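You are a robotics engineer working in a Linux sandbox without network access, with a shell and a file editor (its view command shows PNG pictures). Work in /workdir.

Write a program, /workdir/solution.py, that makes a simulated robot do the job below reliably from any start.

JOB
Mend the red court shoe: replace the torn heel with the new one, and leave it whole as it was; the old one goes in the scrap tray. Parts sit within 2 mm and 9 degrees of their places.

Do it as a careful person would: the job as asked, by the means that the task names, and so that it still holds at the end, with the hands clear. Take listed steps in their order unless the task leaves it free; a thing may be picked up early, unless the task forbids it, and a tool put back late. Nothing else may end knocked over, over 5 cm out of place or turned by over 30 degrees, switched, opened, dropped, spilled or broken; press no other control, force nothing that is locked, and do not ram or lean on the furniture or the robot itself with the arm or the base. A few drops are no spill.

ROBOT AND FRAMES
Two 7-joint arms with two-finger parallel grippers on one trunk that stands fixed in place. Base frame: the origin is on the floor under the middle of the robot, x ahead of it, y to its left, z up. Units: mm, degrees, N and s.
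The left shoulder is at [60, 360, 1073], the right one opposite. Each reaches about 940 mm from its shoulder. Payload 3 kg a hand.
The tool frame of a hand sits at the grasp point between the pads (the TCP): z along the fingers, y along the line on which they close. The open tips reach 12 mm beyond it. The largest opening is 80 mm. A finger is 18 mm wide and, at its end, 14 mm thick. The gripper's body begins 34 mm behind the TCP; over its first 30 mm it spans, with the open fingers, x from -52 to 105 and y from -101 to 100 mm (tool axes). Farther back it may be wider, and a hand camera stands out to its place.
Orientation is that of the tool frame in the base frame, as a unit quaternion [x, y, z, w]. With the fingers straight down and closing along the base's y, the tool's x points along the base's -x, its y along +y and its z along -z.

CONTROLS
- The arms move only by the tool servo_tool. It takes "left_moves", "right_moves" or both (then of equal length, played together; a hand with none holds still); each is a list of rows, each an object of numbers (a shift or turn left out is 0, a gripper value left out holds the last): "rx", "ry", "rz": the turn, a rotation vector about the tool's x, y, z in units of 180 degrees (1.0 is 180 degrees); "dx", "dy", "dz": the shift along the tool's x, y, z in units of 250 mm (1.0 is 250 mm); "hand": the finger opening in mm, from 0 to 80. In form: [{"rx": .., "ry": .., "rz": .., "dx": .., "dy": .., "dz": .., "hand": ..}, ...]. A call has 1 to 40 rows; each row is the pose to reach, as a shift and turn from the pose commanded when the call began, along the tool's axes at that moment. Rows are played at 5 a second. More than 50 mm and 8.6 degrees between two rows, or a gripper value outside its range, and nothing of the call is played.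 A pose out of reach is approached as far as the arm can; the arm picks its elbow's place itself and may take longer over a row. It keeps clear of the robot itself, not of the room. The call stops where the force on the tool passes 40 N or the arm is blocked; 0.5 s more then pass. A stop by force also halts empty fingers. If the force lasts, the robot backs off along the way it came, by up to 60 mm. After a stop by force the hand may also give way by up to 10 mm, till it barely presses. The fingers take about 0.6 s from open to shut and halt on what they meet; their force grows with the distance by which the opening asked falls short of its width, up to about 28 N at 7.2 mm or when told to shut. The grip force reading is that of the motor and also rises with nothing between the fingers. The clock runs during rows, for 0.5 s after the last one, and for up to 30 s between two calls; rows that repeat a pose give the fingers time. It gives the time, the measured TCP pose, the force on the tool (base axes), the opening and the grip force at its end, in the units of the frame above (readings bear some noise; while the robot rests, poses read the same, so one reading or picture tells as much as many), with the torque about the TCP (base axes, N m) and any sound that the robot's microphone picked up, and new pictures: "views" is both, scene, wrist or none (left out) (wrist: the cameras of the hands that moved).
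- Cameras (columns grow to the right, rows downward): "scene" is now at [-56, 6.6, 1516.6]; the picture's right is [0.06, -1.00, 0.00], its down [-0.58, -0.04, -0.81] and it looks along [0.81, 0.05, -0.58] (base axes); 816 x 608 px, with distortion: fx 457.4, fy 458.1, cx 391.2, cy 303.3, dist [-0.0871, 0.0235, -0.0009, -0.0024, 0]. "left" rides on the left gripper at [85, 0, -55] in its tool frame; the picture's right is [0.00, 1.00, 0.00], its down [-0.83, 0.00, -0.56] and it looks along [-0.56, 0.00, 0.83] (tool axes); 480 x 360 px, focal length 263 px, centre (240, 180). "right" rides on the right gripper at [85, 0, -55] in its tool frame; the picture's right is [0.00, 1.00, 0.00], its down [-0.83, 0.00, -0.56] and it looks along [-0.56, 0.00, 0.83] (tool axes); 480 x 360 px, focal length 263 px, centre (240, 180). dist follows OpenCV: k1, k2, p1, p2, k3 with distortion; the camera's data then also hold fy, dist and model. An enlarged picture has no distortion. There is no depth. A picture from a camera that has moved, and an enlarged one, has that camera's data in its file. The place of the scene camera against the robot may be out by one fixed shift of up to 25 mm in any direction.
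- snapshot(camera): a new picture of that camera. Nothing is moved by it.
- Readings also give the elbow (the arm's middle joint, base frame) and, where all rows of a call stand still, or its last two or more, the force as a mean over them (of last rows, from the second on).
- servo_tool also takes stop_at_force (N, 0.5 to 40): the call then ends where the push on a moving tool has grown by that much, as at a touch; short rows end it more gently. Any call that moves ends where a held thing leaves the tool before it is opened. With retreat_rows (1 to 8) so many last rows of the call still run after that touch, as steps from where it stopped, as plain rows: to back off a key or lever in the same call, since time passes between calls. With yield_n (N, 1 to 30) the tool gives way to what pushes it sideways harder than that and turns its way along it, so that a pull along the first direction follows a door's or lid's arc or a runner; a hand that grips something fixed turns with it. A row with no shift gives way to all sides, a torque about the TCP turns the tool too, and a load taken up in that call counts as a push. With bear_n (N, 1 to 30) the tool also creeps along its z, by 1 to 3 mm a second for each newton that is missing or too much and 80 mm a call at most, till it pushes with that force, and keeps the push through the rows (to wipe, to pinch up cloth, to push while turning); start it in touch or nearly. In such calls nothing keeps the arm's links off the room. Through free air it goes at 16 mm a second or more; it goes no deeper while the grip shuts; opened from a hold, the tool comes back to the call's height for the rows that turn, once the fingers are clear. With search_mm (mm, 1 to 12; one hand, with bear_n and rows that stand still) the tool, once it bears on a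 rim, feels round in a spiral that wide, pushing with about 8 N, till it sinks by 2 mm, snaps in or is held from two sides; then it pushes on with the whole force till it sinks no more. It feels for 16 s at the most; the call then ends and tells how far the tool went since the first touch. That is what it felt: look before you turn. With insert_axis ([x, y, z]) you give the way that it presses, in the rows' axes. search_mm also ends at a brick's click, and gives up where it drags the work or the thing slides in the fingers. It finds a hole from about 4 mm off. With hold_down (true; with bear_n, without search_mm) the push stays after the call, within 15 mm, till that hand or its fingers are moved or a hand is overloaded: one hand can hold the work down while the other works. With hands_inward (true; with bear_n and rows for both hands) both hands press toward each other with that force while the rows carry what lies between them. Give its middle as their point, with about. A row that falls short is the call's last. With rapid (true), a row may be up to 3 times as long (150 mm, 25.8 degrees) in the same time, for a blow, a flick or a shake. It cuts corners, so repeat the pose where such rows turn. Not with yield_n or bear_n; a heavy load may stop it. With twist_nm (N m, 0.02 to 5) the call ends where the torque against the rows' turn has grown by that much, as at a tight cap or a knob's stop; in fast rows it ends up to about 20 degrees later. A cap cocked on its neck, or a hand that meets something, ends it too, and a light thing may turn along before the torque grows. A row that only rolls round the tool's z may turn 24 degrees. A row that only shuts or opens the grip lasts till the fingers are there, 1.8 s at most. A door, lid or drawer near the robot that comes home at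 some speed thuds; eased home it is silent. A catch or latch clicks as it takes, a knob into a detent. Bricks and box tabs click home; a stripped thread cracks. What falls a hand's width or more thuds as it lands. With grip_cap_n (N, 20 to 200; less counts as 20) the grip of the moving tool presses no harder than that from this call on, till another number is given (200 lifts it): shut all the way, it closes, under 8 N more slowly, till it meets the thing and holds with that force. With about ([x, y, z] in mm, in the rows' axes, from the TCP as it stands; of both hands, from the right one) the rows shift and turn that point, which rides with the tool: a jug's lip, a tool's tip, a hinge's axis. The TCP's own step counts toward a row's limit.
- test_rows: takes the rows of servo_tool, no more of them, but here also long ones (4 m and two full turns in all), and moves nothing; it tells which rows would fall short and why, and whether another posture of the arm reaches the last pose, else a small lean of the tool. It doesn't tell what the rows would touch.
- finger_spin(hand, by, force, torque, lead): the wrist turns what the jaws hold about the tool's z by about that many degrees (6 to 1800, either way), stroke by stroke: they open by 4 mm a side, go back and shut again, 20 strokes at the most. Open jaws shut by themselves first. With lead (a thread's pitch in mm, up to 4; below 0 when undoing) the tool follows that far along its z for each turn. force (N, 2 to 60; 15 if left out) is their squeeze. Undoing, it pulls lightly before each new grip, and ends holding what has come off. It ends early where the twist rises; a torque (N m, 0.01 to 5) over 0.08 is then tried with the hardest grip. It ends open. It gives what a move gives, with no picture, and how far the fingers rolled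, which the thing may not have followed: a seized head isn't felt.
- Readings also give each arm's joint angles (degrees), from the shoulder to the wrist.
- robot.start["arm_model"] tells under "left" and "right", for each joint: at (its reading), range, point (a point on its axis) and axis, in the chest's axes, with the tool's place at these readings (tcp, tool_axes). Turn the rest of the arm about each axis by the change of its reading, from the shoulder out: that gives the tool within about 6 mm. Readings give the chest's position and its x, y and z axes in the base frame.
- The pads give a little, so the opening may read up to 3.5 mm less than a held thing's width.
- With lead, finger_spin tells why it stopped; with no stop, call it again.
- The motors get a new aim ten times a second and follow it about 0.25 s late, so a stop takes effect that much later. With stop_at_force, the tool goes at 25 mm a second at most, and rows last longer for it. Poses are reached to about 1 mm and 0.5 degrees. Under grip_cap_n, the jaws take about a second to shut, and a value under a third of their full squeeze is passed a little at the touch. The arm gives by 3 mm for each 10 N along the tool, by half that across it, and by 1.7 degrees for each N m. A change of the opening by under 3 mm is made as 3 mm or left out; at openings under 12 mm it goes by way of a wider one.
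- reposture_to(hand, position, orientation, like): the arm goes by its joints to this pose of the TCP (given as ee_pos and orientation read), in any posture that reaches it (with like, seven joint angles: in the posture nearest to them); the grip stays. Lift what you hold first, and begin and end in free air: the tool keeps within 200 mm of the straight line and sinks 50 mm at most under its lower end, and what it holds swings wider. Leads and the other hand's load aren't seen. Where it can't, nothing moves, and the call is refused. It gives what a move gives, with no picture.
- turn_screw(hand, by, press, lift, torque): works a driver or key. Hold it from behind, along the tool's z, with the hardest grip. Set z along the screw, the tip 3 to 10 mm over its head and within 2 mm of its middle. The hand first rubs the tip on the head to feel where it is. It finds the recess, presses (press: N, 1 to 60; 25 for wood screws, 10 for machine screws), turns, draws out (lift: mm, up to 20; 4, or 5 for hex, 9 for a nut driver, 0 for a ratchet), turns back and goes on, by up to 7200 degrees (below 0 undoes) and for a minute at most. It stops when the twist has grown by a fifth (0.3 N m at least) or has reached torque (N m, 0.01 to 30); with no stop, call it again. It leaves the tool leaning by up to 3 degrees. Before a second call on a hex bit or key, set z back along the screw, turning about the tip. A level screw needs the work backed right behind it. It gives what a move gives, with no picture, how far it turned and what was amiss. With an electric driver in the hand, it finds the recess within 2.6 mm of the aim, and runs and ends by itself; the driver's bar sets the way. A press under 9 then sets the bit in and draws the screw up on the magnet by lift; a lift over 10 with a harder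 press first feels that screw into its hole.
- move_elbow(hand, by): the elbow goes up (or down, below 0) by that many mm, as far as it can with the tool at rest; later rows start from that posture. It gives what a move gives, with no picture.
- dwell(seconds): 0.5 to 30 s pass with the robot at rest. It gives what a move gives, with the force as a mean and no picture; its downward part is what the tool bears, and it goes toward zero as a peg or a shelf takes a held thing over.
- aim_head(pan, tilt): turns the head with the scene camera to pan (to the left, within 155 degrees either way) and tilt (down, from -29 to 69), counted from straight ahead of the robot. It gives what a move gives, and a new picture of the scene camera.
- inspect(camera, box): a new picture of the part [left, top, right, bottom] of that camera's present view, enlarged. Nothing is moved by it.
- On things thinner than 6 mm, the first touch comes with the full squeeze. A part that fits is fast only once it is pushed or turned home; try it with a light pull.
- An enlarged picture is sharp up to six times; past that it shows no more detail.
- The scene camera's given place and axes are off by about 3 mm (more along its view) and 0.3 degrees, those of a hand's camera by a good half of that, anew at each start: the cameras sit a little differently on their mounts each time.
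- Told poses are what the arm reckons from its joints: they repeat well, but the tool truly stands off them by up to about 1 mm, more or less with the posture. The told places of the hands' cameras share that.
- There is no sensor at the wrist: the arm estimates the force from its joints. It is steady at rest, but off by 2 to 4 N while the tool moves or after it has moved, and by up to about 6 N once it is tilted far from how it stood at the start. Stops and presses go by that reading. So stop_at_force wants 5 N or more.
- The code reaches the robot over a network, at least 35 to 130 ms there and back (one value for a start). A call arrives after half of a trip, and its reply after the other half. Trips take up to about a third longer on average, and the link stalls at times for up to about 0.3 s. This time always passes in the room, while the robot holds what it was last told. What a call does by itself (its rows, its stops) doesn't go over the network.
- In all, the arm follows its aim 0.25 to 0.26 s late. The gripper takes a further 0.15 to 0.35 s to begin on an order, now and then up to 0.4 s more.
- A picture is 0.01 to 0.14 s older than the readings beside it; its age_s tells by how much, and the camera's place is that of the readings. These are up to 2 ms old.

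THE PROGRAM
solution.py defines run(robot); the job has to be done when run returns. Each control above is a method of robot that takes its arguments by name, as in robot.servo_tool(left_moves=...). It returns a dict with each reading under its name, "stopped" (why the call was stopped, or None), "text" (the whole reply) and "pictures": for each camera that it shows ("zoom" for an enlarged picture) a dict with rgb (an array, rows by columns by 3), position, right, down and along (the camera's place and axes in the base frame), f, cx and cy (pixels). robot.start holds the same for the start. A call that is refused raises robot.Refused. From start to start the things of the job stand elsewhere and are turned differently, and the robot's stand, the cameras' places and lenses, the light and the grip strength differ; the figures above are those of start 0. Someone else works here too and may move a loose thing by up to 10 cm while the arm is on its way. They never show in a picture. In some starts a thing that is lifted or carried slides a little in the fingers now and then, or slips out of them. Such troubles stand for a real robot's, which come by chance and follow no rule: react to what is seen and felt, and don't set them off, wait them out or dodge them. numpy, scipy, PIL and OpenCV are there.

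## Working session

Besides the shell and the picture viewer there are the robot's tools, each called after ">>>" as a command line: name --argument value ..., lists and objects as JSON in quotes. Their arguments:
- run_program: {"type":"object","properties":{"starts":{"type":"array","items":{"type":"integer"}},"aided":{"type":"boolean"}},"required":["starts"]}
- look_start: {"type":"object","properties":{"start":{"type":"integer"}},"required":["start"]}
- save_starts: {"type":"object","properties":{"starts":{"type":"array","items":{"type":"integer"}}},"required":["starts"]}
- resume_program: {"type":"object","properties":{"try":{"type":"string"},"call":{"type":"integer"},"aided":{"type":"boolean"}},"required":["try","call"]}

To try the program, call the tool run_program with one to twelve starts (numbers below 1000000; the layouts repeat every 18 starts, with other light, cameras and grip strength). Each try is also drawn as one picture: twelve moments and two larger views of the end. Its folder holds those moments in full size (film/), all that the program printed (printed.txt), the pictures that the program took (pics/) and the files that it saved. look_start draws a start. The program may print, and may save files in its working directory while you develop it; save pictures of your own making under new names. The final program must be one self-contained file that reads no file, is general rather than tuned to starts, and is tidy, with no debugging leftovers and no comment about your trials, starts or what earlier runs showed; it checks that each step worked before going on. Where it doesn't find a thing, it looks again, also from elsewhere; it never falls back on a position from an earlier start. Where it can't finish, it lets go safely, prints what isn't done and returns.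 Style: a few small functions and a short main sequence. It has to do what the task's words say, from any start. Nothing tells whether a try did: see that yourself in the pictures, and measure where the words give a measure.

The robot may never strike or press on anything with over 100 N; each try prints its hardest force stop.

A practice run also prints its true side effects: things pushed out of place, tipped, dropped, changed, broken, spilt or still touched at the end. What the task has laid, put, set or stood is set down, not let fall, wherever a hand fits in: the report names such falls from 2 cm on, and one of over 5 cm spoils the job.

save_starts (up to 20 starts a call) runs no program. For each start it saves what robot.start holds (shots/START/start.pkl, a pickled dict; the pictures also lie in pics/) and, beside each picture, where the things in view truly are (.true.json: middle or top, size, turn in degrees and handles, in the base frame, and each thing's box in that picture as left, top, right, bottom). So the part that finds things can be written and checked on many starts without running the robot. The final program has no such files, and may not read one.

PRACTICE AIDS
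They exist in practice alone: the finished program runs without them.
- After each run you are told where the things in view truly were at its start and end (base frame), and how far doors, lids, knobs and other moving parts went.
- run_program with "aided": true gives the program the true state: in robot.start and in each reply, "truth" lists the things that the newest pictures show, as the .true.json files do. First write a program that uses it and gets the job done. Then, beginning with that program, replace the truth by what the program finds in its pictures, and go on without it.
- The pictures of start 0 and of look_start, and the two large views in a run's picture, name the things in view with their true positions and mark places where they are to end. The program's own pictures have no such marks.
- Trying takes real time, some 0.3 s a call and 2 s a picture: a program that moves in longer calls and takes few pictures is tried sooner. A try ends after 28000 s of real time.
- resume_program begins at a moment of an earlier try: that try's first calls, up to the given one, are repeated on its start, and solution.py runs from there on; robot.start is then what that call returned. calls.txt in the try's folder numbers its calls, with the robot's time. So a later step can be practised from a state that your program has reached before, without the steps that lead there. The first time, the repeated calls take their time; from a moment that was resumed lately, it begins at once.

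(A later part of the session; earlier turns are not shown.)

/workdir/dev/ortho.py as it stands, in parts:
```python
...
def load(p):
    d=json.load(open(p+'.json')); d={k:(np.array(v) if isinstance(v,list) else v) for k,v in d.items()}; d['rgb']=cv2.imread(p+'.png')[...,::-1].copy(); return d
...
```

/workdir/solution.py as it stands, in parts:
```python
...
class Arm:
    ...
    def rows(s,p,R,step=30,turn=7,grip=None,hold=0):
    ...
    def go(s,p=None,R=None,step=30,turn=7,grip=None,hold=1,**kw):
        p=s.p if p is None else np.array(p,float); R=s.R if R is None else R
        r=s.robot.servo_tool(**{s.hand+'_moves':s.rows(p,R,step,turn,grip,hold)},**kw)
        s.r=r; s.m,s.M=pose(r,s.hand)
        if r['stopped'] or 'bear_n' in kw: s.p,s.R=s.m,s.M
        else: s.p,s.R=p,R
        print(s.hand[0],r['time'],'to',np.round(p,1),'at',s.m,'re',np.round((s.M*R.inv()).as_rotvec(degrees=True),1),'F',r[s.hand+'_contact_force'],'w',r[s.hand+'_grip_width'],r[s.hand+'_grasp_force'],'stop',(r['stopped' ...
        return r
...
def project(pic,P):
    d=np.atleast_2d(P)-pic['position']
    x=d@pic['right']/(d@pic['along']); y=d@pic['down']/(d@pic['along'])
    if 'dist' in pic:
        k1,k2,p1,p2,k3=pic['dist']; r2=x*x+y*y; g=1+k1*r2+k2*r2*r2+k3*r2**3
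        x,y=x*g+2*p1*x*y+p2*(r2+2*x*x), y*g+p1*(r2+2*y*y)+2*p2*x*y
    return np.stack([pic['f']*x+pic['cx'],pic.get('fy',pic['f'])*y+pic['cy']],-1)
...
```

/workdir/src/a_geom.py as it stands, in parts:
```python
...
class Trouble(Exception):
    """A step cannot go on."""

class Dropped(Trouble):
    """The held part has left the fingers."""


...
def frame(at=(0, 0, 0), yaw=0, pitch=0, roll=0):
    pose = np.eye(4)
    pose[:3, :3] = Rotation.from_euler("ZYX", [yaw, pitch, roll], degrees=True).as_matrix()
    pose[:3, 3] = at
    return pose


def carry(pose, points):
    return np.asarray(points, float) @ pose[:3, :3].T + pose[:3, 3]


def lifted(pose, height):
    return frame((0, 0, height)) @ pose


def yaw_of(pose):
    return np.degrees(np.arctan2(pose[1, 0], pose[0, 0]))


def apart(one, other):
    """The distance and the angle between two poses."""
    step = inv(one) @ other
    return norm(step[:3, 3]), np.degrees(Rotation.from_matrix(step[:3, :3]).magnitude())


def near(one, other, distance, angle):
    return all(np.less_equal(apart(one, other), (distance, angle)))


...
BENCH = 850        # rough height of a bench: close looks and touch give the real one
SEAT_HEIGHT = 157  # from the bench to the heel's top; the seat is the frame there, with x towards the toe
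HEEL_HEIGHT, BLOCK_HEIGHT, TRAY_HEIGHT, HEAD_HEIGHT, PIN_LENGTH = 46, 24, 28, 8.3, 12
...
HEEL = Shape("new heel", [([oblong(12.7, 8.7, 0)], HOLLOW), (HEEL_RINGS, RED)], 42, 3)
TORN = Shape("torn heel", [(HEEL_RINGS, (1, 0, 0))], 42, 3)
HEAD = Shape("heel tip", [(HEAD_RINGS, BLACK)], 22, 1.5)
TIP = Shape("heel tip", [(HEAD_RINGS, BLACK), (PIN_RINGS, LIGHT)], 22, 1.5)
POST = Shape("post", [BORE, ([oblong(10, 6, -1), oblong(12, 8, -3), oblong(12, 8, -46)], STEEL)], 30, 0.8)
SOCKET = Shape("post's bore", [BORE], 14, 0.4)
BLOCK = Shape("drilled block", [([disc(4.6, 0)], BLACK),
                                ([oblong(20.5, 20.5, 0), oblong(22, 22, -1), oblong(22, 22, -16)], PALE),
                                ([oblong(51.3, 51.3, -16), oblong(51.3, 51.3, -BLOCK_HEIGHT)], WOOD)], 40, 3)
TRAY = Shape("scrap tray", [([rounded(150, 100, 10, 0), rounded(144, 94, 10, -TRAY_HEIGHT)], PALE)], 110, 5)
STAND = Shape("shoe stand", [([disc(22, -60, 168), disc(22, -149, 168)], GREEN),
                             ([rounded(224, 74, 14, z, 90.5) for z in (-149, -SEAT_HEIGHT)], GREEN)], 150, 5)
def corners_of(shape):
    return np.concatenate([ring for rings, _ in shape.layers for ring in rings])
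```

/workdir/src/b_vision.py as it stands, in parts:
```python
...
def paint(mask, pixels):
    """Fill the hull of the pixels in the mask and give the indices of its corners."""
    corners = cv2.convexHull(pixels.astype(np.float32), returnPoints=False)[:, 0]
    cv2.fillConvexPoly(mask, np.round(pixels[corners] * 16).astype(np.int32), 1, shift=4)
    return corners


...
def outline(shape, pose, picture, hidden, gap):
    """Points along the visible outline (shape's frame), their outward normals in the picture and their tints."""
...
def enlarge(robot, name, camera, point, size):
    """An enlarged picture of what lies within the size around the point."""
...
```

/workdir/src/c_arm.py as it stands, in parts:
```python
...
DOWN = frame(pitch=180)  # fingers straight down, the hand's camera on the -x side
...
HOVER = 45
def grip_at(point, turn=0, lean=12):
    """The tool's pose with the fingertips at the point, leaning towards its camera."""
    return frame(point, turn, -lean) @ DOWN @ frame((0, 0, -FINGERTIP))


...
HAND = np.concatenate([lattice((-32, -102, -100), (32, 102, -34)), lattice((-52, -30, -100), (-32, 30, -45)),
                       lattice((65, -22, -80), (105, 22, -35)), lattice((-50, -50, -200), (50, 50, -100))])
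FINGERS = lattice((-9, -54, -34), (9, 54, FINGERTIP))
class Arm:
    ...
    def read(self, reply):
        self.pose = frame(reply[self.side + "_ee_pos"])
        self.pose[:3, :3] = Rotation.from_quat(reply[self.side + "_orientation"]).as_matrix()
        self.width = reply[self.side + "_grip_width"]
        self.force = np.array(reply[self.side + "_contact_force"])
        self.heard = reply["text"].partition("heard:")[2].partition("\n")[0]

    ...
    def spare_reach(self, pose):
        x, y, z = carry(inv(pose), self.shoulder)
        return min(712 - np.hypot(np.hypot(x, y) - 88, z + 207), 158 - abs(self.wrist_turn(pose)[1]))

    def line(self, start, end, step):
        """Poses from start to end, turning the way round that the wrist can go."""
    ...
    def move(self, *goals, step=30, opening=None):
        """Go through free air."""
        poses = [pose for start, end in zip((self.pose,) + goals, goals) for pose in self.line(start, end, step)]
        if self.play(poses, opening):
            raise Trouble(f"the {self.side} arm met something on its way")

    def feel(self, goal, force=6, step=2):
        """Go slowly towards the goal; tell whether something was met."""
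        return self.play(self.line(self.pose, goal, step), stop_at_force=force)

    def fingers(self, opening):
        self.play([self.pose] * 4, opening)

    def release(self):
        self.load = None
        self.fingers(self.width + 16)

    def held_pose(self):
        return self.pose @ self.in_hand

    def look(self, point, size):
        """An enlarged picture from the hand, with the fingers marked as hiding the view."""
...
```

```bash
cd /workdir; cat > src/d_shop.py <<'E'


# ---------------------------------------------------------------- the workplace

# What the hands keep clear of, as boxes in the seat's frame: the heel, the shoe, the bench, the leaflet behind.
OBSTACLES = [(frame(), (-16, -16, -50), (16, 16, 9)),
             (frame(), (-42, -37, -200), (60, 37, -40)),
             (frame((126, 0, 9), pitch=-30), (-110, -42, -140), (0, 42, 0)),
             (frame(), (120, -43, -200), (175, 43, 11)),
             (frame(), (175, -30, -200), (211, 30, 11)),
             (frame(), (-999, -999, -999), (999, 999, -SEAT_HEIGHT)),
             (frame((0, -62, -SEAT_HEIGHT), roll=24), (-160, -500, -200), (340, 0, 295))]
ENOUGH_ROOM = 12
ALL_ROUND = np.arange(0, 360, 15)


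class Workplace:
    def __init__(self, robot):
        self.robot = robot
        self.left, self.right = Arm(robot, "left"), Arm(robot, "right")
        self.seat = None
        self.scene_error = np.zeros(3)
        self.places = {}

    def clearance(self, points):
        boxes = [(self.seat @ pose, low, high) for pose, low, high in OBSTACLES]
        if BLOCK.name in self.places:
            boxes.append((self.places[BLOCK.name], (-16, -16, -30), (16, 16, HEAD_HEIGHT)))
        least = np.inf
        for pose, low, high in boxes:
            local = carry(inv(pose), points)
            out = np.maximum(low - local, local - high)
            least = min(least, (norm(np.maximum(out, 0), axis=1) + np.minimum(out.max(1), 0)).min())
        return least

    def room(self, arm, pose):
        """The margin that an arm has at a pose, against obstacles and the end of its reach."""
        spare = min(arm.spare_reach(pose), arm.spare_reach(lifted(pose, 70))) + ENOUGH_ROOM
        return spare if spare < 0 else min(spare, self.clearance(carry(pose, HAND)))

    def travel(self, arm, goal, opening=None):
        """Go to the goal over the lowest level that is clear."""
        points = np.r_[HAND, FINGERS, carry(arm.in_hand, corners_of(arm.load)) if arm.load else FINGERS]
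        lowest = min(arm.pose[2, 3], goal[2, 3])
        for level in np.arange(lowest, max(lowest + 1, self.seat[2, 3] + 100), 10):
            start, end = (lifted(pose, max(0, level - pose[2, 3])) for pose in (arm.pose, goal))
            way = [start] + arm.line(start, end, 20)
            clearances = [self.clearance(carry(pose, points)) for pose in way]
            if min(clearances) >= min(ENOUGH_ROOM, max(4, min(clearances[0], clearances[-1]))):
                break
        arm.move(start, end, goal, opening=opening)

    def withdraw(self, *arms):
        for arm in arms:
            if not near(arm.pose, arm.rest, 10, 10):
                self.travel(arm, arm.rest)

    def overview(self, point, size):
        """Turn the head to the point and enlarge what lies around it."""
        x, y, z = point - self.robot.start["pictures"]["scene"]["position"]
        reply = self.robot.aim_head(pan=np.degrees(np.arctan2(y, x)), tilt=np.degrees(np.arctan2(-z, np.hypot(x, y))))
        picture = enlarge(self.robot, "scene", reply["pictures"]["scene"], point, size)
        picture["position"] -= self.scene_error
        return picture

    def find_stand(self):
        for arm in self.left, self.right:
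            arm.move(arm.rest)
        for across in 0, 300, -300:
            picture = self.overview(np.array([700, across, BENCH + 50]), 300)
            guesses = [frame((x, across + y, BENCH + SEAT_HEIGHT), yaw)
                       for x, y, yaw in product((600, 800), (-200, 0, 200), range(0, 360, 10))]
            seat, score = search(STAND, picture, guesses, 100)
            if score > 0.45:
                return refine(STAND, seat, [picture], (20, 20, 0.01, 0.01, 0.01, 10), 10)[0]
        raise Trouble("the shoe's stand is not to be seen")

    def survey(self, shape, height):
        """Find a thing that stands on the bench, in front of the leaflet, with the head's camera."""
        guesses = [self.seat @ frame((x, 80, height - SEAT_HEIGHT), yaw) for x, yaw in product((-120, 120, 360), ALL_ROUND)]
        for along, size in (100, 280), (-100, 200), (340, 200):
            picture = self.overview(carry(self.seat, (along, 70, -SEAT_HEIGHT)), size)
            pose, score = search(shape, picture, guesses, 120)
            if score > 0.4:
                self.places[shape.name] = refine(shape, pose, [picture], (9, 9, 0.01, 0.01, 0.01, 10), 6)[0]
                return self.places[shape.name]
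            self.withdraw(self.left, self.right)
        raise Trouble(f"the {shape.name} is not to be seen")

    def locate(self, arm, shape, pose, hover, radius, turns=(0,), slack=(9, 9, 3, 0.2, 0.2, 10)):
        """Measure a thing's pose from two sides, ending at the hover pose over it.

        The hand keeps one orientation, so its camera errs in the same way for the thing and for a held part.
        """
        asides = [lifted(hover, 20) @ frame((0, side, 0)) for side in (50, -50)]
        self.travel(arm, max(asides, key=lambda aside: min(arm.spare_reach(aside) + ENOUGH_ROOM,
                                                           self.clearance(carry(aside, HAND)))))
        pictures = [arm.look_past_load(pose[:3, 3], shape.size + radius)]
        found, score = search(shape, pictures[0], [pose @ frame(yaw=turn) for turn in turns], radius)
        if score > 0.3:
            self.travel(arm, frame(found[:3, 3] - pose[:3, 3]) @ hover)
            pictures.append(arm.look_past_load(found[:3, 3], shape.size + 4))
            found, share = refine(shape, found, pictures, slack, shape.grain + slack[2])
            if share > 0.5:
                return found
        self.places.pop(shape.name, None)
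        raise Astray(f"the {shape.name} is not where it was")
E
python3 - <<'E'
s=open('/workdir/src/c_arm.py').read()
s+='''
    def look_past_load(self, point, size):
        picture = self.look(point, size)
        for rings, _ in self.load.layers if self.load else ():
            paint(picture["hidden"], project(picture, carry(self.held_pose(), np.concatenate(rings) * 1.1)))
        return picture

    def check_grip(self):
        """Measure how the held part sits in the fingers now."""
        pose = self.held_pose()
        picture = self.look(carry(pose, corners_of(self.load)).mean(0), self.load.size + 4)
        found, share = refine(self.load, pose, [picture], (1, 3, 3, 1, 3, 6), 5, self.pose)
        self.in_hand = inv(self.pose) @ found
'''
open('/workdir/src/c_arm.py','w').write(s)
s=open('/workdir/src/a_geom.py').read()
s=s.replace('''class Dropped(Trouble):
''','''class Astray(Trouble):
    """A thing is not where it was taken to be: look for it and try again."""


class Dropped(Astray):
''')
open('/workdir/src/a_geom.py','w').write(s)
E
cat > src/e_job.py <<'E'


# ---------------------------------------------------------------- handling

TIP_GRIP = grip_at((4, 0, 2.5))
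HEEL_GRIPS = [grip_at((0, 0, -12), turn, 22) for turn in ALL_ROUND]
SOLE_PRESS = frame((100, -4, 4), 180, roll=40) @ grip_at((0, 0, 0), lean=10)
NUDGES = [(0, 0), (1.5, 0), (-1.5, 0), (0, 1.3), (0, -1.3), (3, 0), (-3, 0)]


def take(arm, shape, pose, grasp, opening):
    """Come down around a part and close the fingers on it."""
    arm.move(lifted(grasp, 20), opening=opening)
    if not arm.feel(grasp):
        arm.fingers(0)
        if 20 < arm.width < 42:
            across = carry(inv(arm.pose), pose[:3, 3])[1]
            arm.load, arm.in_hand = shape, frame((0, -across, 0)) @ inv(arm.pose) @ pose
            return
        arm.fingers(opening)
    arm.move(lifted(grasp, HOVER))
    raise Astray(f"the fingers did not get hold of the {shape.name}")


def feel_for_tip(arm, pose):
    """Touch the tip's head with shut fingers; give the grasp that just clears what lies under it."""
    top = lifted(pose @ TIP_GRIP, HEAD_HEIGHT - 0.6)
    arm.move(lifted(top, 10), lifted(top, 10), lifted(top, 10), opening=0)
    touched = arm.feel(lifted(top, -8), 5, 1)
    grasp = lifted(top, arm.pose[2, 3] - top[2, 3] - HEAD_HEIGHT + 1)
    arm.move(lifted(grasp, 20))
    if not touched:
        raise Astray("the fingers did not meet the heel tip")
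    return grasp


def set_down(arm, goal):
    """Lower the held part till it stands at the goal, and let it go."""
    aim = goal @ inv(arm.in_hand)
    arm.move(lifted(aim, 30))
    if not arm.feel(lifted(aim, -12)) or arm.pose[2, 3] > aim[2, 3] + 10:
        arm.move(lifted(aim, HOVER))
        raise Astray(f"the {arm.load.name} did not come to stand")
    let_go(arm)


def let_go(arm):
    arm.release()
    arm.move(lifted(arm.pose, HOVER))


def insert(arm, goal, depth, rest):
    """Lower the held part onto or into its counterpart, till at most the rest of the depth is left."""
    for nudge in NUDGES:
        arm.check_grip()
        shift = frame(yaw=yaw_of(arm.pose))[:3, :2] @ nudge
        aim = frame(shift) @ goal @ inv(arm.in_hand)
        arm.move(lifted(aim, depth + 10))
        arm.move(lifted(aim, depth + 5))
        if arm.feel(lifted(aim, -8), 5, 1.5) and abs(arm.pose[2, 3] - aim[2, 3]) < rest:
            return aim
        arm.move(lifted(aim, depth + 25), step=5)
    raise Astray(f"the {arm.load.name} does not go into its place")


def plan_heel_move(work, heel):
    """The arm, grip and goal of the next move on the easiest way from the heel's pose to the seat.

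    Where no single grip has room at both ends, the way leads over spots on the bench.
    """
    spots = [work.seat @ frame((x, 120, HEEL_HEIGHT - SEAT_HEIGHT)) for x in range(-20, 300, 30)]
    spots = [heel, work.seat] + [spot for spot, in zip(spots) if all(
        apart(spot, work.places[shape.name])[0] > shape.size + 50 for shape in (BLOCK, TRAY) if shape.name in work.places)]
    arms, steps = (work.left, work.right), np.arange(len(ALL_ROUND))
    rooms = np.array([[[work.room(arm, spot @ grip) for grip in HEEL_GRIPS] for spot in spots] for arm in arms])
    tight = np.exp((ENOUGH_ROOM - rooms) / 5)[:, :, np.add.outer(steps, steps) % len(steps)].swapaxes(1, 2)
    askew = 0.8 * np.abs(np.sin(np.radians(2 * ALL_ROUND)))
    to_go = np.full((len(spots), len(steps)), np.inf)  # by spot and by the heel's turn on it
    to_go[1, 0] = 0
    for _ in range(3):
        ends = tight + to_go
        ways = tight + (1 + askew + ends.min((2, 3)))[..., None, None]
        to_go = np.minimum(to_go, ways.min((0, 1)))
    arm, grip = np.unravel_index(ways[..., 0, 0].argmin(), ways.shape[:2])
    spot, turn = np.unravel_index(ends[arm, grip].argmin(), to_go.shape)
    if min(rooms[arm, 0, grip], rooms[arm, spot, (grip + turn) % len(steps)]) < 2:
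        raise Trouble("there is no room for a hand at the new heel")
    return arms[arm], HEEL_GRIPS[grip], spots[spot] @ frame(yaw=ALL_ROUND[turn])


# ---------------------------------------------------------------- the job

def find_shoe(work):
    rough = work.seat = work.find_stand()
    work.seat = work.locate(work.right, HEAD, rough, lifted(rough @ TIP_GRIP, HOVER + 10), 45, slack=(9, 9, 5, 0.2, 0.2, 1))
    work.scene_error = rough[:3, 3] - work.seat[:3, 3]


def pull_tip(work):
    left, right = work.left, work.right
    grasp = feel_for_tip(right, work.seat)
    press = work.seat @ SOLE_PRESS
    work.travel(left, lifted(press, 50), opening=0)
    left.move(lifted(press, 15))
    if not left.feel(lifted(press, -15)):
        raise Trouble("the left hand did not meet the sole")
    left.move(lifted(left.pose, -12), step=2)
    take(right, TIP, work.seat, grasp, 44)
    right.move(lifted(right.pose, 30), step=2)
    right.move(lifted(grasp, HOVER))
    left.move(lifted(press, 50), step=10)
    work.withdraw(left)
    right.check_grip()


def park_tip(work):
    right = work.right
    block = work.survey(BLOCK, BLOCK_HEIGHT)
    turn = frame(yaw=max(ALL_ROUND, key=lambda yaw: work.room(right, frame(block[:3, 3], yaw) @ TIP_GRIP)))
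    hover = lifted(frame(block[:3, 3]) @ turn @ TIP_GRIP, HOVER)
    block = work.places[BLOCK.name] = work.locate(right, BLOCK, block, hover, 30, (0, 15, 30, 45, 60, 75))
    goal = frame(block[:3, 3]) @ turn
    insert(right, goal, PIN_LENGTH, 4)
    work.places[TIP.name] = goal
    let_go(right)


def scrap_torn_heel(work):
    right = work.right
    tray = work.survey(TRAY, TRAY_HEIGHT)
    grasp = work.seat @ HEEL_GRIPS[0]
    work.travel(right, lifted(grasp, HOVER), opening=56)
    take(right, TORN, work.seat, grasp, 56)
    right.move(lifted(grasp, HEEL_HEIGHT + 20), step=6)
    floor = frame((0, 0, 4 + HEEL_HEIGHT - TRAY_HEIGHT))
    turn = frame(yaw=max(ALL_ROUND, key=lambda yaw: work.room(right, frame(tray[:3, 3], yaw) @ floor @ HEEL_GRIPS[0])))
    hover = lifted(frame(tray[:3, 3]) @ turn @ floor @ HEEL_GRIPS[0], HOVER + 20)
    tray = work.places[TRAY.name] = work.locate(right, TRAY, tray, hover, 30, (-10, 0, 10))
    set_down(right, frame(tray[:3, 3]) @ turn @ floor)


def fit_new_heel(work):
    heel = work.survey(HEEL, HEEL_HEIGHT)
    for _ in range(8):
        arm, grip, goal = plan_heel_move(work, heel)
        work.withdraw(work.left if arm is work.right else work.right)
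        planned, heel = heel, work.locate(arm, HEEL, heel, lifted(heel @ grip, HOVER), 30, ALL_ROUND)
        if not near(planned, heel, 5, 5):
            continue
        take(arm, HEEL, heel, heel @ grip, 60)
        arm.move(lifted(arm.pose, HOVER), step=10)
        arm.check_grip()
        if near(goal, work.seat, 1, 1):
            hover = lifted(goal @ inv(arm.in_hand), HEEL_HEIGHT + 30)
            work.seat = work.locate(arm, POST, goal, hover, 6, slack=(3, 3, 1, 0.2, 0.2, 1))
            insert(arm, work.seat, HEEL_HEIGHT, 3)
            let_go(arm)
            return
        work.travel(arm, lifted(goal @ inv(arm.in_hand), HOVER))
        set_down(arm, goal)
        heel = goal


def fit_tip(work):
    right = work.right
    tip = work.places[TIP.name]
    tip = work.locate(right, HEAD, tip, lifted(tip @ TIP_GRIP, HOVER), 15)
    take(right, TIP, tip, feel_for_tip(right, tip), 44)
    right.move(lifted(right.pose, HOVER), step=5)
    seat = work.locate(right, SOCKET, work.seat, lifted(work.seat @ TIP_GRIP, HOVER), 5, slack=(3, 3, 1, 0.2, 0.2, 0.1))
    aim = insert(right, seat, PIN_LENGTH, 10.3)
    right.feel(lifted(aim, -18), 20, 1)
    let_go(right)
    work.locate(right, HEAD, seat, lifted(seat @ TIP_GRIP, HOVER), 5)


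def run(robot):
    work = Workplace(robot)
    for step in find_shoe, pull_tip, park_tip, scrap_torn_heel, fit_new_heel, fit_tip:
        step(work)
    work.withdraw(work.left, work.right)
E
cat > dev/wrap.py <<'E'


# ================= development wrapper (not part of the solution)
import pickle, sys, traceback
np.set_printoptions(suppress=True, precision=1, linewidth=220)
_D = dict(n=0, truth={}, calls=0, log=[], t=0)
_ALIAS = {"heel tip": "small heel tip", "post": "torn heel"}

class _Proxy:
    def __init__(s, robot):
        s._r = robot; s.Refused = robot.Refused; s.start = dict(robot.start)
        s._note(robot.start)
        pics = dict(s.start.get("pictures") or {})
        for c in ("scene", "left", "right"):
            if c not in pics: pics[c] = robot.snapshot(camera=c)["pictures"][c]
        s.start["pictures"] = pics
    def _note(s, r):
        t = r.get("truth") or []
        if isinstance(t, dict): t = t.get("things", [])
        for o in t:
            if "centre" in o: _D["truth"][o["name"]] = dict(o, call=_D["calls"])
    def __getattr__(s, name):
        f = getattr(s._r, name)
        def call(**kw):
            r = f(**kw); _D["calls"] += 1; s._note(r); _D["t"] = r.get("time", _D["t"])
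            if name == "servo_tool":
                side = "left" if "left_moves" in kw else "right"; rows = kw[side + "_moves"]
                ex = [l for l in r["text"].split("\n") if not l.startswith(("left", "right", "time", "chest", "head pan", "stop"))]
                if "stop_at_force" in kw or r["stopped"] or ex or "hand" in rows[0] or VERBOSE:
                    print(f"   #{_D['calls']} t{r['time']:.0f} {side[0]} n{len(rows)}", "g%s" % kw.get("stop_at_force", ""), np.array(r[side + "_ee_pos"]), "F", np.array(r[side + "_contact_force"]),
                          "w", r[side + "_grip_width"], (r["stopped"] or "")[:70], ex or "")
            return r
        return call
VERBOSE = False

def _tr(shape):
    o = _D["truth"].get(_ALIAS.get(shape.name, shape.name))
    return f"truth@{o['call']} {np.array(o['centre'])} y{o['yaw']:.0f} t{o['tilt']:.0f}" if o else ""
def _show(p):
    return f"{p[:3,3]} ypr {Rotation.from_matrix(p[:3,:3]).as_euler('ZYX', degrees=True)}"
def _slim(p): return {k: v for k, v in p.items() if k != "planes"}
def _draw(shape, pose, pic):
    im = np.ascontiguousarray(pic["rgb"]).copy(); im[pic["hidden"] > 0, 2] = 160
    pts = outline(shape, pose, pic, pic["hidden"], shape.grain / 2)[0]
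    for u in project(pic, carry(pose, pts)) if len(pts) else (): cv2.circle(im, tuple(np.round(u * 16).astype(int)), 14, (0, 255, 0), -1, shift=4)
    _D["n"] += 1; cv2.putText(im, f"{_D['n']} {shape.name}", (4, 16), 0, .55, (255, 255, 0), 1)
    cv2.imwrite(f"fit{_D['n']:02d}.jpg", im[..., ::-1]); return _D["n"]
_search, _refine = search, refine
def search(shape, picture, guesses, radius):
    p, sc = _search(shape, picture, guesses, radius)
    _D["log"].append(("search", tuple(shape), _slim(picture), guesses, radius, p, sc, dict(_D["truth"])))
    print(f" search {shape.name} r{radius} score {sc:.2f}", _show(p), _tr(shape), "" if sc > .45 else f"pic {_draw(shape, p, picture)}"); return p, sc
def refine(shape, pose, pictures, slack, reach, axes=None):
    p, sh = _refine(shape, pose, pictures, slack, reach, axes)
    _D["log"].append(("refine", tuple(shape), [_slim(q) for q in pictures], pose, slack, reach, axes, p, sh, dict(_D["truth"])))
    ids = [_draw(shape, p, q) for q in pictures]
    extra = "" if axes is None else "change in tool " + _show(inv(axes) @ p @ inv(pose) @ axes)
    print(f" refine {shape.name} share {sh:.2f}", _show(p), _tr(shape), ids, extra); return p, sh
def _traced(f):
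    def g(*a, **k):
        print(f"== {f.__name__} #{_D['calls']} t{_D['t']:.0f}")
        try: r = f(*a, **k)
        except Trouble as e: print("   !!", type(e).__name__, e); raise
        if f.__name__ == "plan_heel_move": print("   plan", r[0].side, "turn", round(yaw_of(r[1] @ DOWN)), "goal", _show(r[2]))
        return r
    g.__name__, g.__doc__ = f.__name__, f.__doc__
    return g
for _n in "find_shoe pull_tip park_tip scrap_torn_heel fit_new_heel fit_tip plan_heel_move insert take set_down".split():
    if _n in globals(): globals()[_n] = _traced(globals()[_n])
_run = run
def run(robot):
    try: (globals().get("_custom") or _run)(_Proxy(robot))
    except Exception: traceback.print_exc(file=sys.stdout)
    finally:
        pickle.dump(_D["log"], open("log.pkl", "wb"))
        print("calls", _D["calls"], "time", _D["t"])
E
cat > dev/build.sh <<'E'
#!/bin/bash
cd /workdir
cat src/[a-z]_*.py > solution.py
[ "$1" = dev ] && cat dev/wrap.py >> solution.py
[ -n "$2" ] && cat "$2" >> solution.py
python3 -m py_compile solution.py && wc -l solution.py
E
chmod +x dev/build.sh; dev/build.sh dev
cat > dev/t_plan.py <<'E'
import sys,pickle,json,time,glob
exec(''.join(open(f).read() for f in sorted(glob.glob('src/[a-z]_*.py'))))
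np.set_printoptions(suppress=True,precision=0,linewidth=200)
class R: pass
for i in range(18):
    r=R(); r.start=pickle.load(open(f'shots/{i}/start.pkl','rb'))
    tr={o['name']:o for f in ('scene','left','right') for o in json.load(open(f'shots/{i}/pics/000_{f}.true.json'))['things'] if 'centre' in o}
    w=Workplace(r); c=tr['small heel tip']['centre']; w.seat=frame((c[0],c[1],1007.5),90)
    h=tr['new heel']; heel=frame((*h['centre'][:2],896),h['yaw'])
    b=tr.get('drilled block'); w.places[BLOCK.name]=frame((*b['centre'][:2],874)) if b else frame((c[0]-100,c[1]+70,874))
    out=f'{i} {c[:2]}'; t=time.time()
    for k in range(4):
        try: arm,g,goal=plan_heel_move(w,heel)
        except Trouble as e: out+=' '+str(e); break
        out+=f" | {arm.side} turn {yaw_of(g@DOWN):.0f} room {w.room(arm,heel@g):.0f}/{w.room(arm,goal@g):.0f} -> {carry(inv(w.seat),goal[:3,3])[0]:.0f} yaw {yaw_of(goal):.0f}"
        if near(goal,w.seat,1,1): break
        heel=goal
    print(out,f'{time.time()-t:.1f}s')
E
python3 dev/t_plan.py
```

```text
751 solution.py
0 [761.0, -126.0] | right turn 0 room 38/21 -> 0 yaw 90 0.2s
1 [761.0, -27.0] | left turn 0 room 22/39 -> -20 yaw -15 | right turn 0 room 39/21 -> 0 yaw 90 0.4s
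2 [711.0, -76.0] | left turn -135 room 23/17 -> 0 yaw 90 0.3s
3 [711.0, -27.0] | right turn 15 room 25/20 -> 0 yaw 90 0.2s
4 [711.0, -176.0] | right turn 0 room 38/21 -> 0 yaw 90 0.3s
5 [711.0, -177.0] | left turn 0 room 38/39 -> 130 yaw -15 | right turn 0 room 39/21 -> 0 yaw 90 0.6s
6 [761.0, -77.0] | left turn -135 room 38/17 -> 0 yaw 90 0.2s
7 [711.0, -77.0] | left turn -135 room 34/17 -> 0 yaw 90 0.3s
8 [711.0, -77.0] | left turn -90 room 35/20 -> 0 yaw 90 0.3s
9 [711.0, -27.0] | left turn -90 room 31/20 -> 0 yaw 90 0.2s
10 [761.0, -77.0] | left turn -90 room 38/20 -> 0 yaw 90 0.2s
11 [761.0, -77.0] | left turn 180 room 26/39 -> 250 yaw 105 | left turn -90 room 39/20 -> 0 yaw 90 0.4s
12 [761.0, -127.0] | left turn -90 room 38/39 -> 250 yaw 15 | right turn 0 room 39/21 -> 0 yaw 90 0.5s
13 [711.0, -77.0] | left turn 180 room 38/39 -> 250 yaw 105 | left turn -90 room 39/20 -> 0 yaw 90 0.4s
14 [711.0, -76.0] | left turn 15 room 28/39 -> -20 yaw -15 | right turn 0 room 39/21 -> 0 yaw 90 0.5s
15 [761.0, -77.0] | left turn 0 room 28/39 -> 130 yaw -15 | right turn 0 room 39/21 -> 0 yaw 90 0.5s
16 [761.0, -27.0] | left turn 180 room 16/39 -> 250 yaw 105 | left turn -90 room 39/20 -> 0 yaw 90 0.5s
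17 [761.0, -127.0] | left turn -30 room 12/39 -> -20 yaw 15 | right turn 0 room 39/21 -> 0 yaw 90 0.5s
```

```bash
cd /workdir; python3 - <<'E'
s=open('/workdir/src/e_job.py').read()
s=s.replace('''            work.seat = work.locate(arm, POST, goal, hover, 6, slack=(3, 3, 1, 0.2, 0.2, 1))
            insert(arm, work.seat, HEEL_HEIGHT, 3)
''','''            goal = work.locate(arm, POST, goal, hover, 8, slack=(3, 3, 3, 0.2, 0.2, 1))
            insert(arm, goal, HEEL_HEIGHT, 3)
''')
open('/workdir/src/e_job.py','w').write(s)
E
dev/build.sh dev
```

```text
751 solution.py
```

>>> run_program --starts '[0]' --aided true

```text
start 0: the program ran to its end; ended at 203 s after 114 calls; force stops 0; side effects: none; picture: runs/009_start0/film.png
truly, at the start (base frame, mm): new heel middle [657.0, 96.0, 873.0], turned -39.0 degrees; small heel tip middle [761.0, -126.0, 1006.0], turned 90.0 degrees; torn heel middle [761.0, -126.0, 984.0], turned 90.0 degrees; scrap tray top [700.0, -228.0, 854.0], turned -93.0 degrees; red court shoe middle [762.0, -35.0, 945.0], turned 90.0 degrees; scrap tray middle [700.0, -228.0, 864.0], turned -93.0 degrees
truly, at the end (base frame, mm): new heel middle [762.0, -126.0, 985.0], turned 90.0 degrees; small heel tip middle [763.0, -132.0, 1017.0], turned 87.0 degrees; torn heel middle [702.0, -228.0, 877.0], turned 77.0 degrees; scrap tray top [700.0, -228.0, 854.0], turned -93.0 degrees; scrap tray middle [700.0, -228.0, 864.0], turned -93.0 degrees
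truly, parts that move: top stock chest drawer slides from 0 (shut) to 343 (open) mm: 0 at the start, 0 to 0 on the way, 0 at the end; second stock chest drawer slides from 0 (shut) to 343 (open) mm: 0 at the start, 0 to 0 on the way, 0 at the end
.3  97.1 893.7] F [ 1.  -1.2 -0.4] w 30.3  
 refine new heel share 0.98 [660.1  94.8 939.8] ypr [-38.8   0.4  -0.3] truth@75 [658.  96. 918.] y-39 t0 [19] change in tool [ 0.4  0.7 -0.6] ypr [-0.2 -0.2 -0. ]
 search post r8 score 0.66 [ 765.6 -124.  1005.2] ypr [89.  -0.2 -0.1] truth@78 [ 702. -228.  877.] y77 t0 
 refine post share 0.97 [ 765.1 -126.2 1007.4] ypr [91.1 -0.2  0.8] truth@80 [ 702. -228.  877.] y77 t0 [20, 21] 
== insert #80 t140
 refine new heel share 0.93 [ 768.  -122.6 1075.3] ypr [88.7  4.5  0.6] truth@81 [ 766. -125. 1054.] y89 t4 [22] change in tool [ 0.3 -2.6  6.4] ypr [ 0.4  4.8 -0.4]
   #84 t148 r n25 g5 [ 763.5 -132.8 1027.6] F [0.3 0.1 1.5] w 27.5  
   #85 t152 r n17 g5 [ 763.2 -132.8 1010.4] F [0.7 1.1 2.4] w 27.5 stopped in row 15 (right hand): the force on the tool changed by as mu 
   #86 t154 r n5 g [ 763.4 -133.7 1010. ] F [0.2 0.4 1.4] w 43.5  
== fit_tip #87 t155
 search heel tip r15 score 0.76 [664.2 -54.7 872.8] ypr [0. 0. 0.] truth@89 [661. -54. 872.] y1 t0 
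 refine heel tip share 0.95 [665.3 -54.6 871.6] ypr [ 0.5  0.3 -0.2] truth@91 [661. -54. 872.] y1 t0 [23, 24] 
   #92 t164 r n4 g [667.  -54.6 903.7] F [ 0.5 -1.1 -0.8] w 0.0  
   #93 t166 r n19 g5 [667.2 -54.1 896.6] F [ 1.4 -0.9  1.5] w 0.0 stopped in row 11 (right hand): the force on the tool changed by as mu 
== take #94 t167
   #95 t169 r n2 g [666.9 -53.5 909.5] F [ 0.1 -1.1  1.2] w 44.2  
   #96 t172 r n12 g6 [666.7 -54.7 888.6] F [0.  0.2 1. ] w 44.2  
   #97 t174 r n5 g [666.9 -54.7 888.9] F [0.5 0.2 0.4] w 24.1  
 search post's bore r5 score 0.90 [ 765.4 -125.  1005.2] ypr [89.  -0.2 -0.1]  
 refine post's bore share 1.00 [ 764.9 -125.9 1006.2] ypr [89.  -0.2 -0.1]  [25, 26] 
== insert #102 t183
 refine heel tip share 0.89 [ 767.1 -124.6 1044.7] ypr [89.2 -4.8 -0. ] truth@103 [ 765. -131. 1048.] y89 t2 [27] change in tool [ 1.  -1.9  2.6] ypr [-0.3 -4.7 -0.2]
   #106 t188 r n18 g5 [ 762.9 -123.6 1032.8] F [ 0.1 -0.8  2.3] w 25.2 stopped in row 10 (right hand): the force on the tool changed by as mu 
   #107 t192 r n25 g20 [ 763.  -122.5 1030.7] F [0.2 1.9 3.3] w 25.2 stopped in row 17 (right hand): the force on the tool changed by as mu 
   #108 t194 r n5 g [ 763.3 -124.8 1029.9] F [ 0.1 -0.9  0.6] w 41.1  
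 search heel tip r5 score 0.55 [ 768.9 -121.9 1006.2] ypr [89.  -0.2 -0.1] truth@111 [ 763. -132. 1017.] y87 t0 
 refine heel tip share 0.84 [ 765.3 -129.9 1015.6] ypr [86.2  0.   0. ] truth@113 [ 763. -132. 1017.] y87 t0 [28, 29] 
calls 114 time 202.5
```

```bash
cd /workdir; head -60 runs/009_start0/printed.txt | cut -c1-200; ls runs/009_start0; cat > dev/fits.sh <<'E'
#!/bin/bash
# fits.sh RUN COLS W ids...
r=$(ls -d /workdir/runs/$1_*); c=$2; w=$3; shift 3
f=""; if [ $# = 0 ]; then f=$(ls $r/fit*.jpg); else for i in "$@"; do f="$f $r/fit$(printf %02d $i).jpg"; done; fi
python3 - $c $w $f <<'P'
import sys,cv2,numpy as np
c,w=int(sys.argv[1]),int(sys.argv[2]); ims=[cv2.resize(cv2.imread(f),(w,w*3//4),interpolation=cv2.INTER_AREA) for f in sys.argv[3:]]
while len(ims)%c: ims.append(np.zeros_like(ims[0]))
cv2.imwrite('/workdir/pics/m.png',np.vstack([np.hstack(ims[i:i+c]) for i in range(0,len(ims),c)]))
P
E
chmod +x dev/fits.sh; dev/fits.sh 009 6 330
```

```text
== find_shoe #0 t0
 search shoe stand r100 score 0.65 [ 775. -110. 1007.] ypr [90.  0.  0.]  
 refine shoe stand share 0.74 [ 775.6 -111.6 1007. ] ypr [90.1  0.   0. ]  [1] 
 search heel tip r45 score 0.70 [ 763.6 -125.1 1007. ] ypr [90.1  0.   0. ] truth@6 [ 761. -126. 1006.] y90 t0 
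 refine heel tip share 0.84 [ 763.2 -124.8 1005.2] ypr [89.  -0.2 -0.1] truth@8 [ 761. -126. 1006.] y90 t0 [2, 3] 
== pull_tip #8 t13
   #9 t14 r n5 g [ 763.7 -123.4 1037.4] F [ 0.5 -0.5  0.6] w 0.0  
   #10 t18 r n19 g5 [ 763.3 -123.7 1030.4] F [ 1.3 -0.7  2.2] w 0.0 stopped in row 12 (right hand): the force on the tool changed by as mu 
   #12 t25 l n24 g [ 762.1  -22.8 1068.5] F [-2.1  1.5  0.1] w 0.0  
   #14 t28 l n17 g6 [ 760.8  -22.9 1024.7] F [-1.6 -0.7 -0.4] w 0.0 stopped in row 9 (left hand): the force on the tool changed by as much 
== take #15 t30
   #16 t32 r n2 g [ 762.  -123.4 1044.3] F [-0.6 -0.1  0.8] w 43.9  
   #17 t35 r n12 g6 [ 763.2 -123.2 1022.8] F [ 0.8 -0.5  0.5] w 43.9  
   #18 t37 r n5 g [ 763.1 -123.1 1022.1] F [1.1 0.3 0.5] w 25.2  
   #19 t41 r n16 g [ 763.6 -123.4 1052.2] F [-0.5 -1.1 -0.4] w 24.1  ['heard: pop']
 refine heel tip share 0.86 [ 765.  -121.9 1050.1] ypr [88.  -1.3 -0.4] truth@23 [ 763. -127. 1052.] y90 t0 [4] change in tool [-2.4 -2.3  2. ] ypr [ 1.2 -1.  -0.1]
== park_tip #23 t49
 search drilled block r120 score 0.75 [661.6 -54.  872.4] ypr [-61.    0.1   0.2] truth@25 [663. -54. 862.] y-57 t0 
 refine drilled block share 0.94 [662.7 -53.9 872.4] ypr [-56.8   0.1   0.2] truth@25 [663. -54. 862.] y-57 t0 [5] 
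 search drilled block r30 score 0.79 [665.7 -53.9 872.4] ypr [-56.8   0.1   0.2] truth@27 [663. -54. 862.] y-57 t0 
 refine drilled block share 1.00 [665.7 -54.7 872.8] ypr [-57.2   0.4  -0.2] truth@29 [663. -54. 862.] y-57 t0 [6, 7] 
== insert #29 t58
 refine heel tip share 0.79 [668.8 -54.9 914.4] ypr [-0.5 -0.5 -0.3] truth@30 [663. -53. 916.] y1 t1 [8] change in tool [-0.4  1.  -0.9] ypr [-0.6  0.6  0. ]
   #33 t63 r n18 g5 [664.4 -52.7 900.2] F [-0.8 -1.   1.2] w 24.1 stopped in row 8 (right hand): the force on the tool changed by as muc 
 refine heel tip share 0.92 [667.  -54.8 910.6] ypr [-0.7 -9.2  0.4] truth@35 [660. -54. 911.] y1 t1 [9] change in tool [ 1.2  0.8 -0.8] ypr [ 0.6 -9.2  0. ]
   #38 t69 r n18 g5 [664.8 -54.6 899.3] F [-0.3  1.5  1. ] w 24.1 stopped in row 8 (right hand): the force on the tool changed by as muc 
 refine heel tip share 0.87 [662.9 -54.6 908.9] ypr [0.7 9.3 0.2] truth@40 [657. -54. 911.] y2 t10 [10] change in tool [-1.4 -0.3  0.8] ypr [-1.   9.2 -0.7]
   #43 t78 r n18 g5 [665.6 -53.9 888.7] F [1.1 0.3 2.6] w 24.1 stopped in row 16 (right hand): the force on the tool changed by as mu 
   #44 t80 r n5 g [665.6 -53.9 888.7] F [1.4 0.3 2. ] w 40.1  
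== scrap_torn_heel #45 t81
 search scrap tray r120 score 0.65 [ 701.4 -233.   875.6] ypr [179.    0.1  -0.2] truth@47 [ 700. -228.  864.] y-93 t0 
 refine scrap tray share 0.86 [ 701.2 -231.   875.7] ypr [177.5   0.1  -0.2] truth@47 [ 700. -228.  864.] y-93 t0 [11] 
   #48 t87 r n21 g [ 762.9 -129.9 1049.8] F [-0.5 -0.6 -0.8] w 56.1  
== take #48 t87
   #49 t88 r n2 g [ 763.  -129.7 1024.4] F [0.6 0.2 0.1] w 56.1  
   #50 t91 r n11 g6 [ 762.9 -129.3 1005.1] F [ 1.7 -0.4  1. ] w 56.1  
   #51 t93 r n5 g [ 763.2 -129.4 1005. ] F [ 1.  -0.3  0.9] w 29.9  
 search scrap tray r30 score 0.65 [ 701.2 -226.   875.7] ypr [177.5   0.1  -0.2] truth@54 [ 700. -228.  864.] y-93 t0 
 refine scrap tray share 0.91 [ 702.2 -227.   875.3] ypr [177.6  -0.3  -0.5] truth@56 [ 700. -228.  864.] y-93 t0 [12, 13] 
== set_down #56 t101
   #58 t106 r n22 g6 [ 702.  -231.8  898.3] F [ 0.8 -0.3  1.5] w 29.9 stopped in row 18 (right hand): the force on the tool changed by as mu 
   #59 t108 r n5 g [ 701.  -231.6  898.3] F [0.8 0.2 0.9] w 45.9  
== fit_new_heel #60 t109
 search new heel r120 score 0.76 [655.6  98.9 894.4] ypr [-31.   -0.    0.2] truth@62 [657.  96. 873.] y-39 t0 
 refine new heel share 0.99 [655.7  97.5 894.4] ypr [-39.    0.    0.2] truth@62 [657.  96. 873.] y-39 t0 [14] 
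== plan_heel_move #62 t110
   plan right turn 0 goal [ 763.2 -124.8 1005.2] ypr [89.  -0.2 -0.1]
 search new heel r30 score 0.82 [658.7  94.5 894.4] ypr [-39.    0.    0.2] truth@64 [657.  96. 873.] y-39 t0 
 refine new heel share 0.99 [659.6  94.  894.7] ypr [-38.7   0.4  -0.1] truth@66 [657.  96. 873.] y-39 t0 [15, 16] 
== plan_heel_move #66 t119
   plan right turn 0 goal [ 763.2 -124.8 1005.2] ypr [89.  -0.2 -0.1]
 search new heel r30 score 0.83 [659.6  94.  894.7] ypr [-38.7   0.4  -0.1] truth@68 [657.  96. 873.] y-39 t0 
 refine new heel share 1.00 [660.   93.8 894.4] ypr [-38.8   0.6  -0.2] truth@70 [657.  96. 873.] y-39 t0 [17, 18] 
== take #70 t123
   #71 t124 r n2 g [656.6  96.6 914.2] F [ 1.3 -1.3 -0.8] w 59.8  
   #72 t128 r n12 g6 [656.3  97.1 893.6] F [ 0.9 -1.3 -0.5] w 59.8  
   #73 t130 r n5 g [656.3  97.1 893.7] F [ 1.  -1.2 -0.4] w 30.3  
 refine new heel share 0.98 [660.1  94.8 939.8] ypr [-38.8   0.4  -0.3] truth@75 [658.  96. 918.] y-39 t0 [19] change in tool [ 0.4  0.7 -0.6] ypr [-0.2 -0.2 -0. ]
 search post r8 score 0.66 [ 765.6 -124.  1005.2] ypr [89.  -0.2 -0.1] truth@78 [ 702. -228.  877.] y77 t0 
 refine post share 0.97 [ 765.1 -126.2 1007.4] ypr [91.1 -0.2  0.8] truth@80 [ 702. -228.  877.] y77 t0 [20, 21] 
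calls.txt
film
film.png
fit01.jpg
fit02.jpg
fit03.jpg
fit04.jpg
fit05.jpg
fit06.jpg
fit07.jpg
fit08.jpg
fit09.jpg
fit10.jpg
fit11.jpg
fit12.jpg
fit13.jpg
fit14.jpg
fit15.jpg
fit16.jpg
fit17.jpg
fit18.jpg
fit19.jpg
fit20.jpg
fit21.jpg
fit22.jpg
fit23.jpg
fit24.jpg
fit25.jpg
fit26.jpg
fit27.jpg
fit28.jpg
fit29.jpg
log.pkl
pics
printed.txt
solution.py
```

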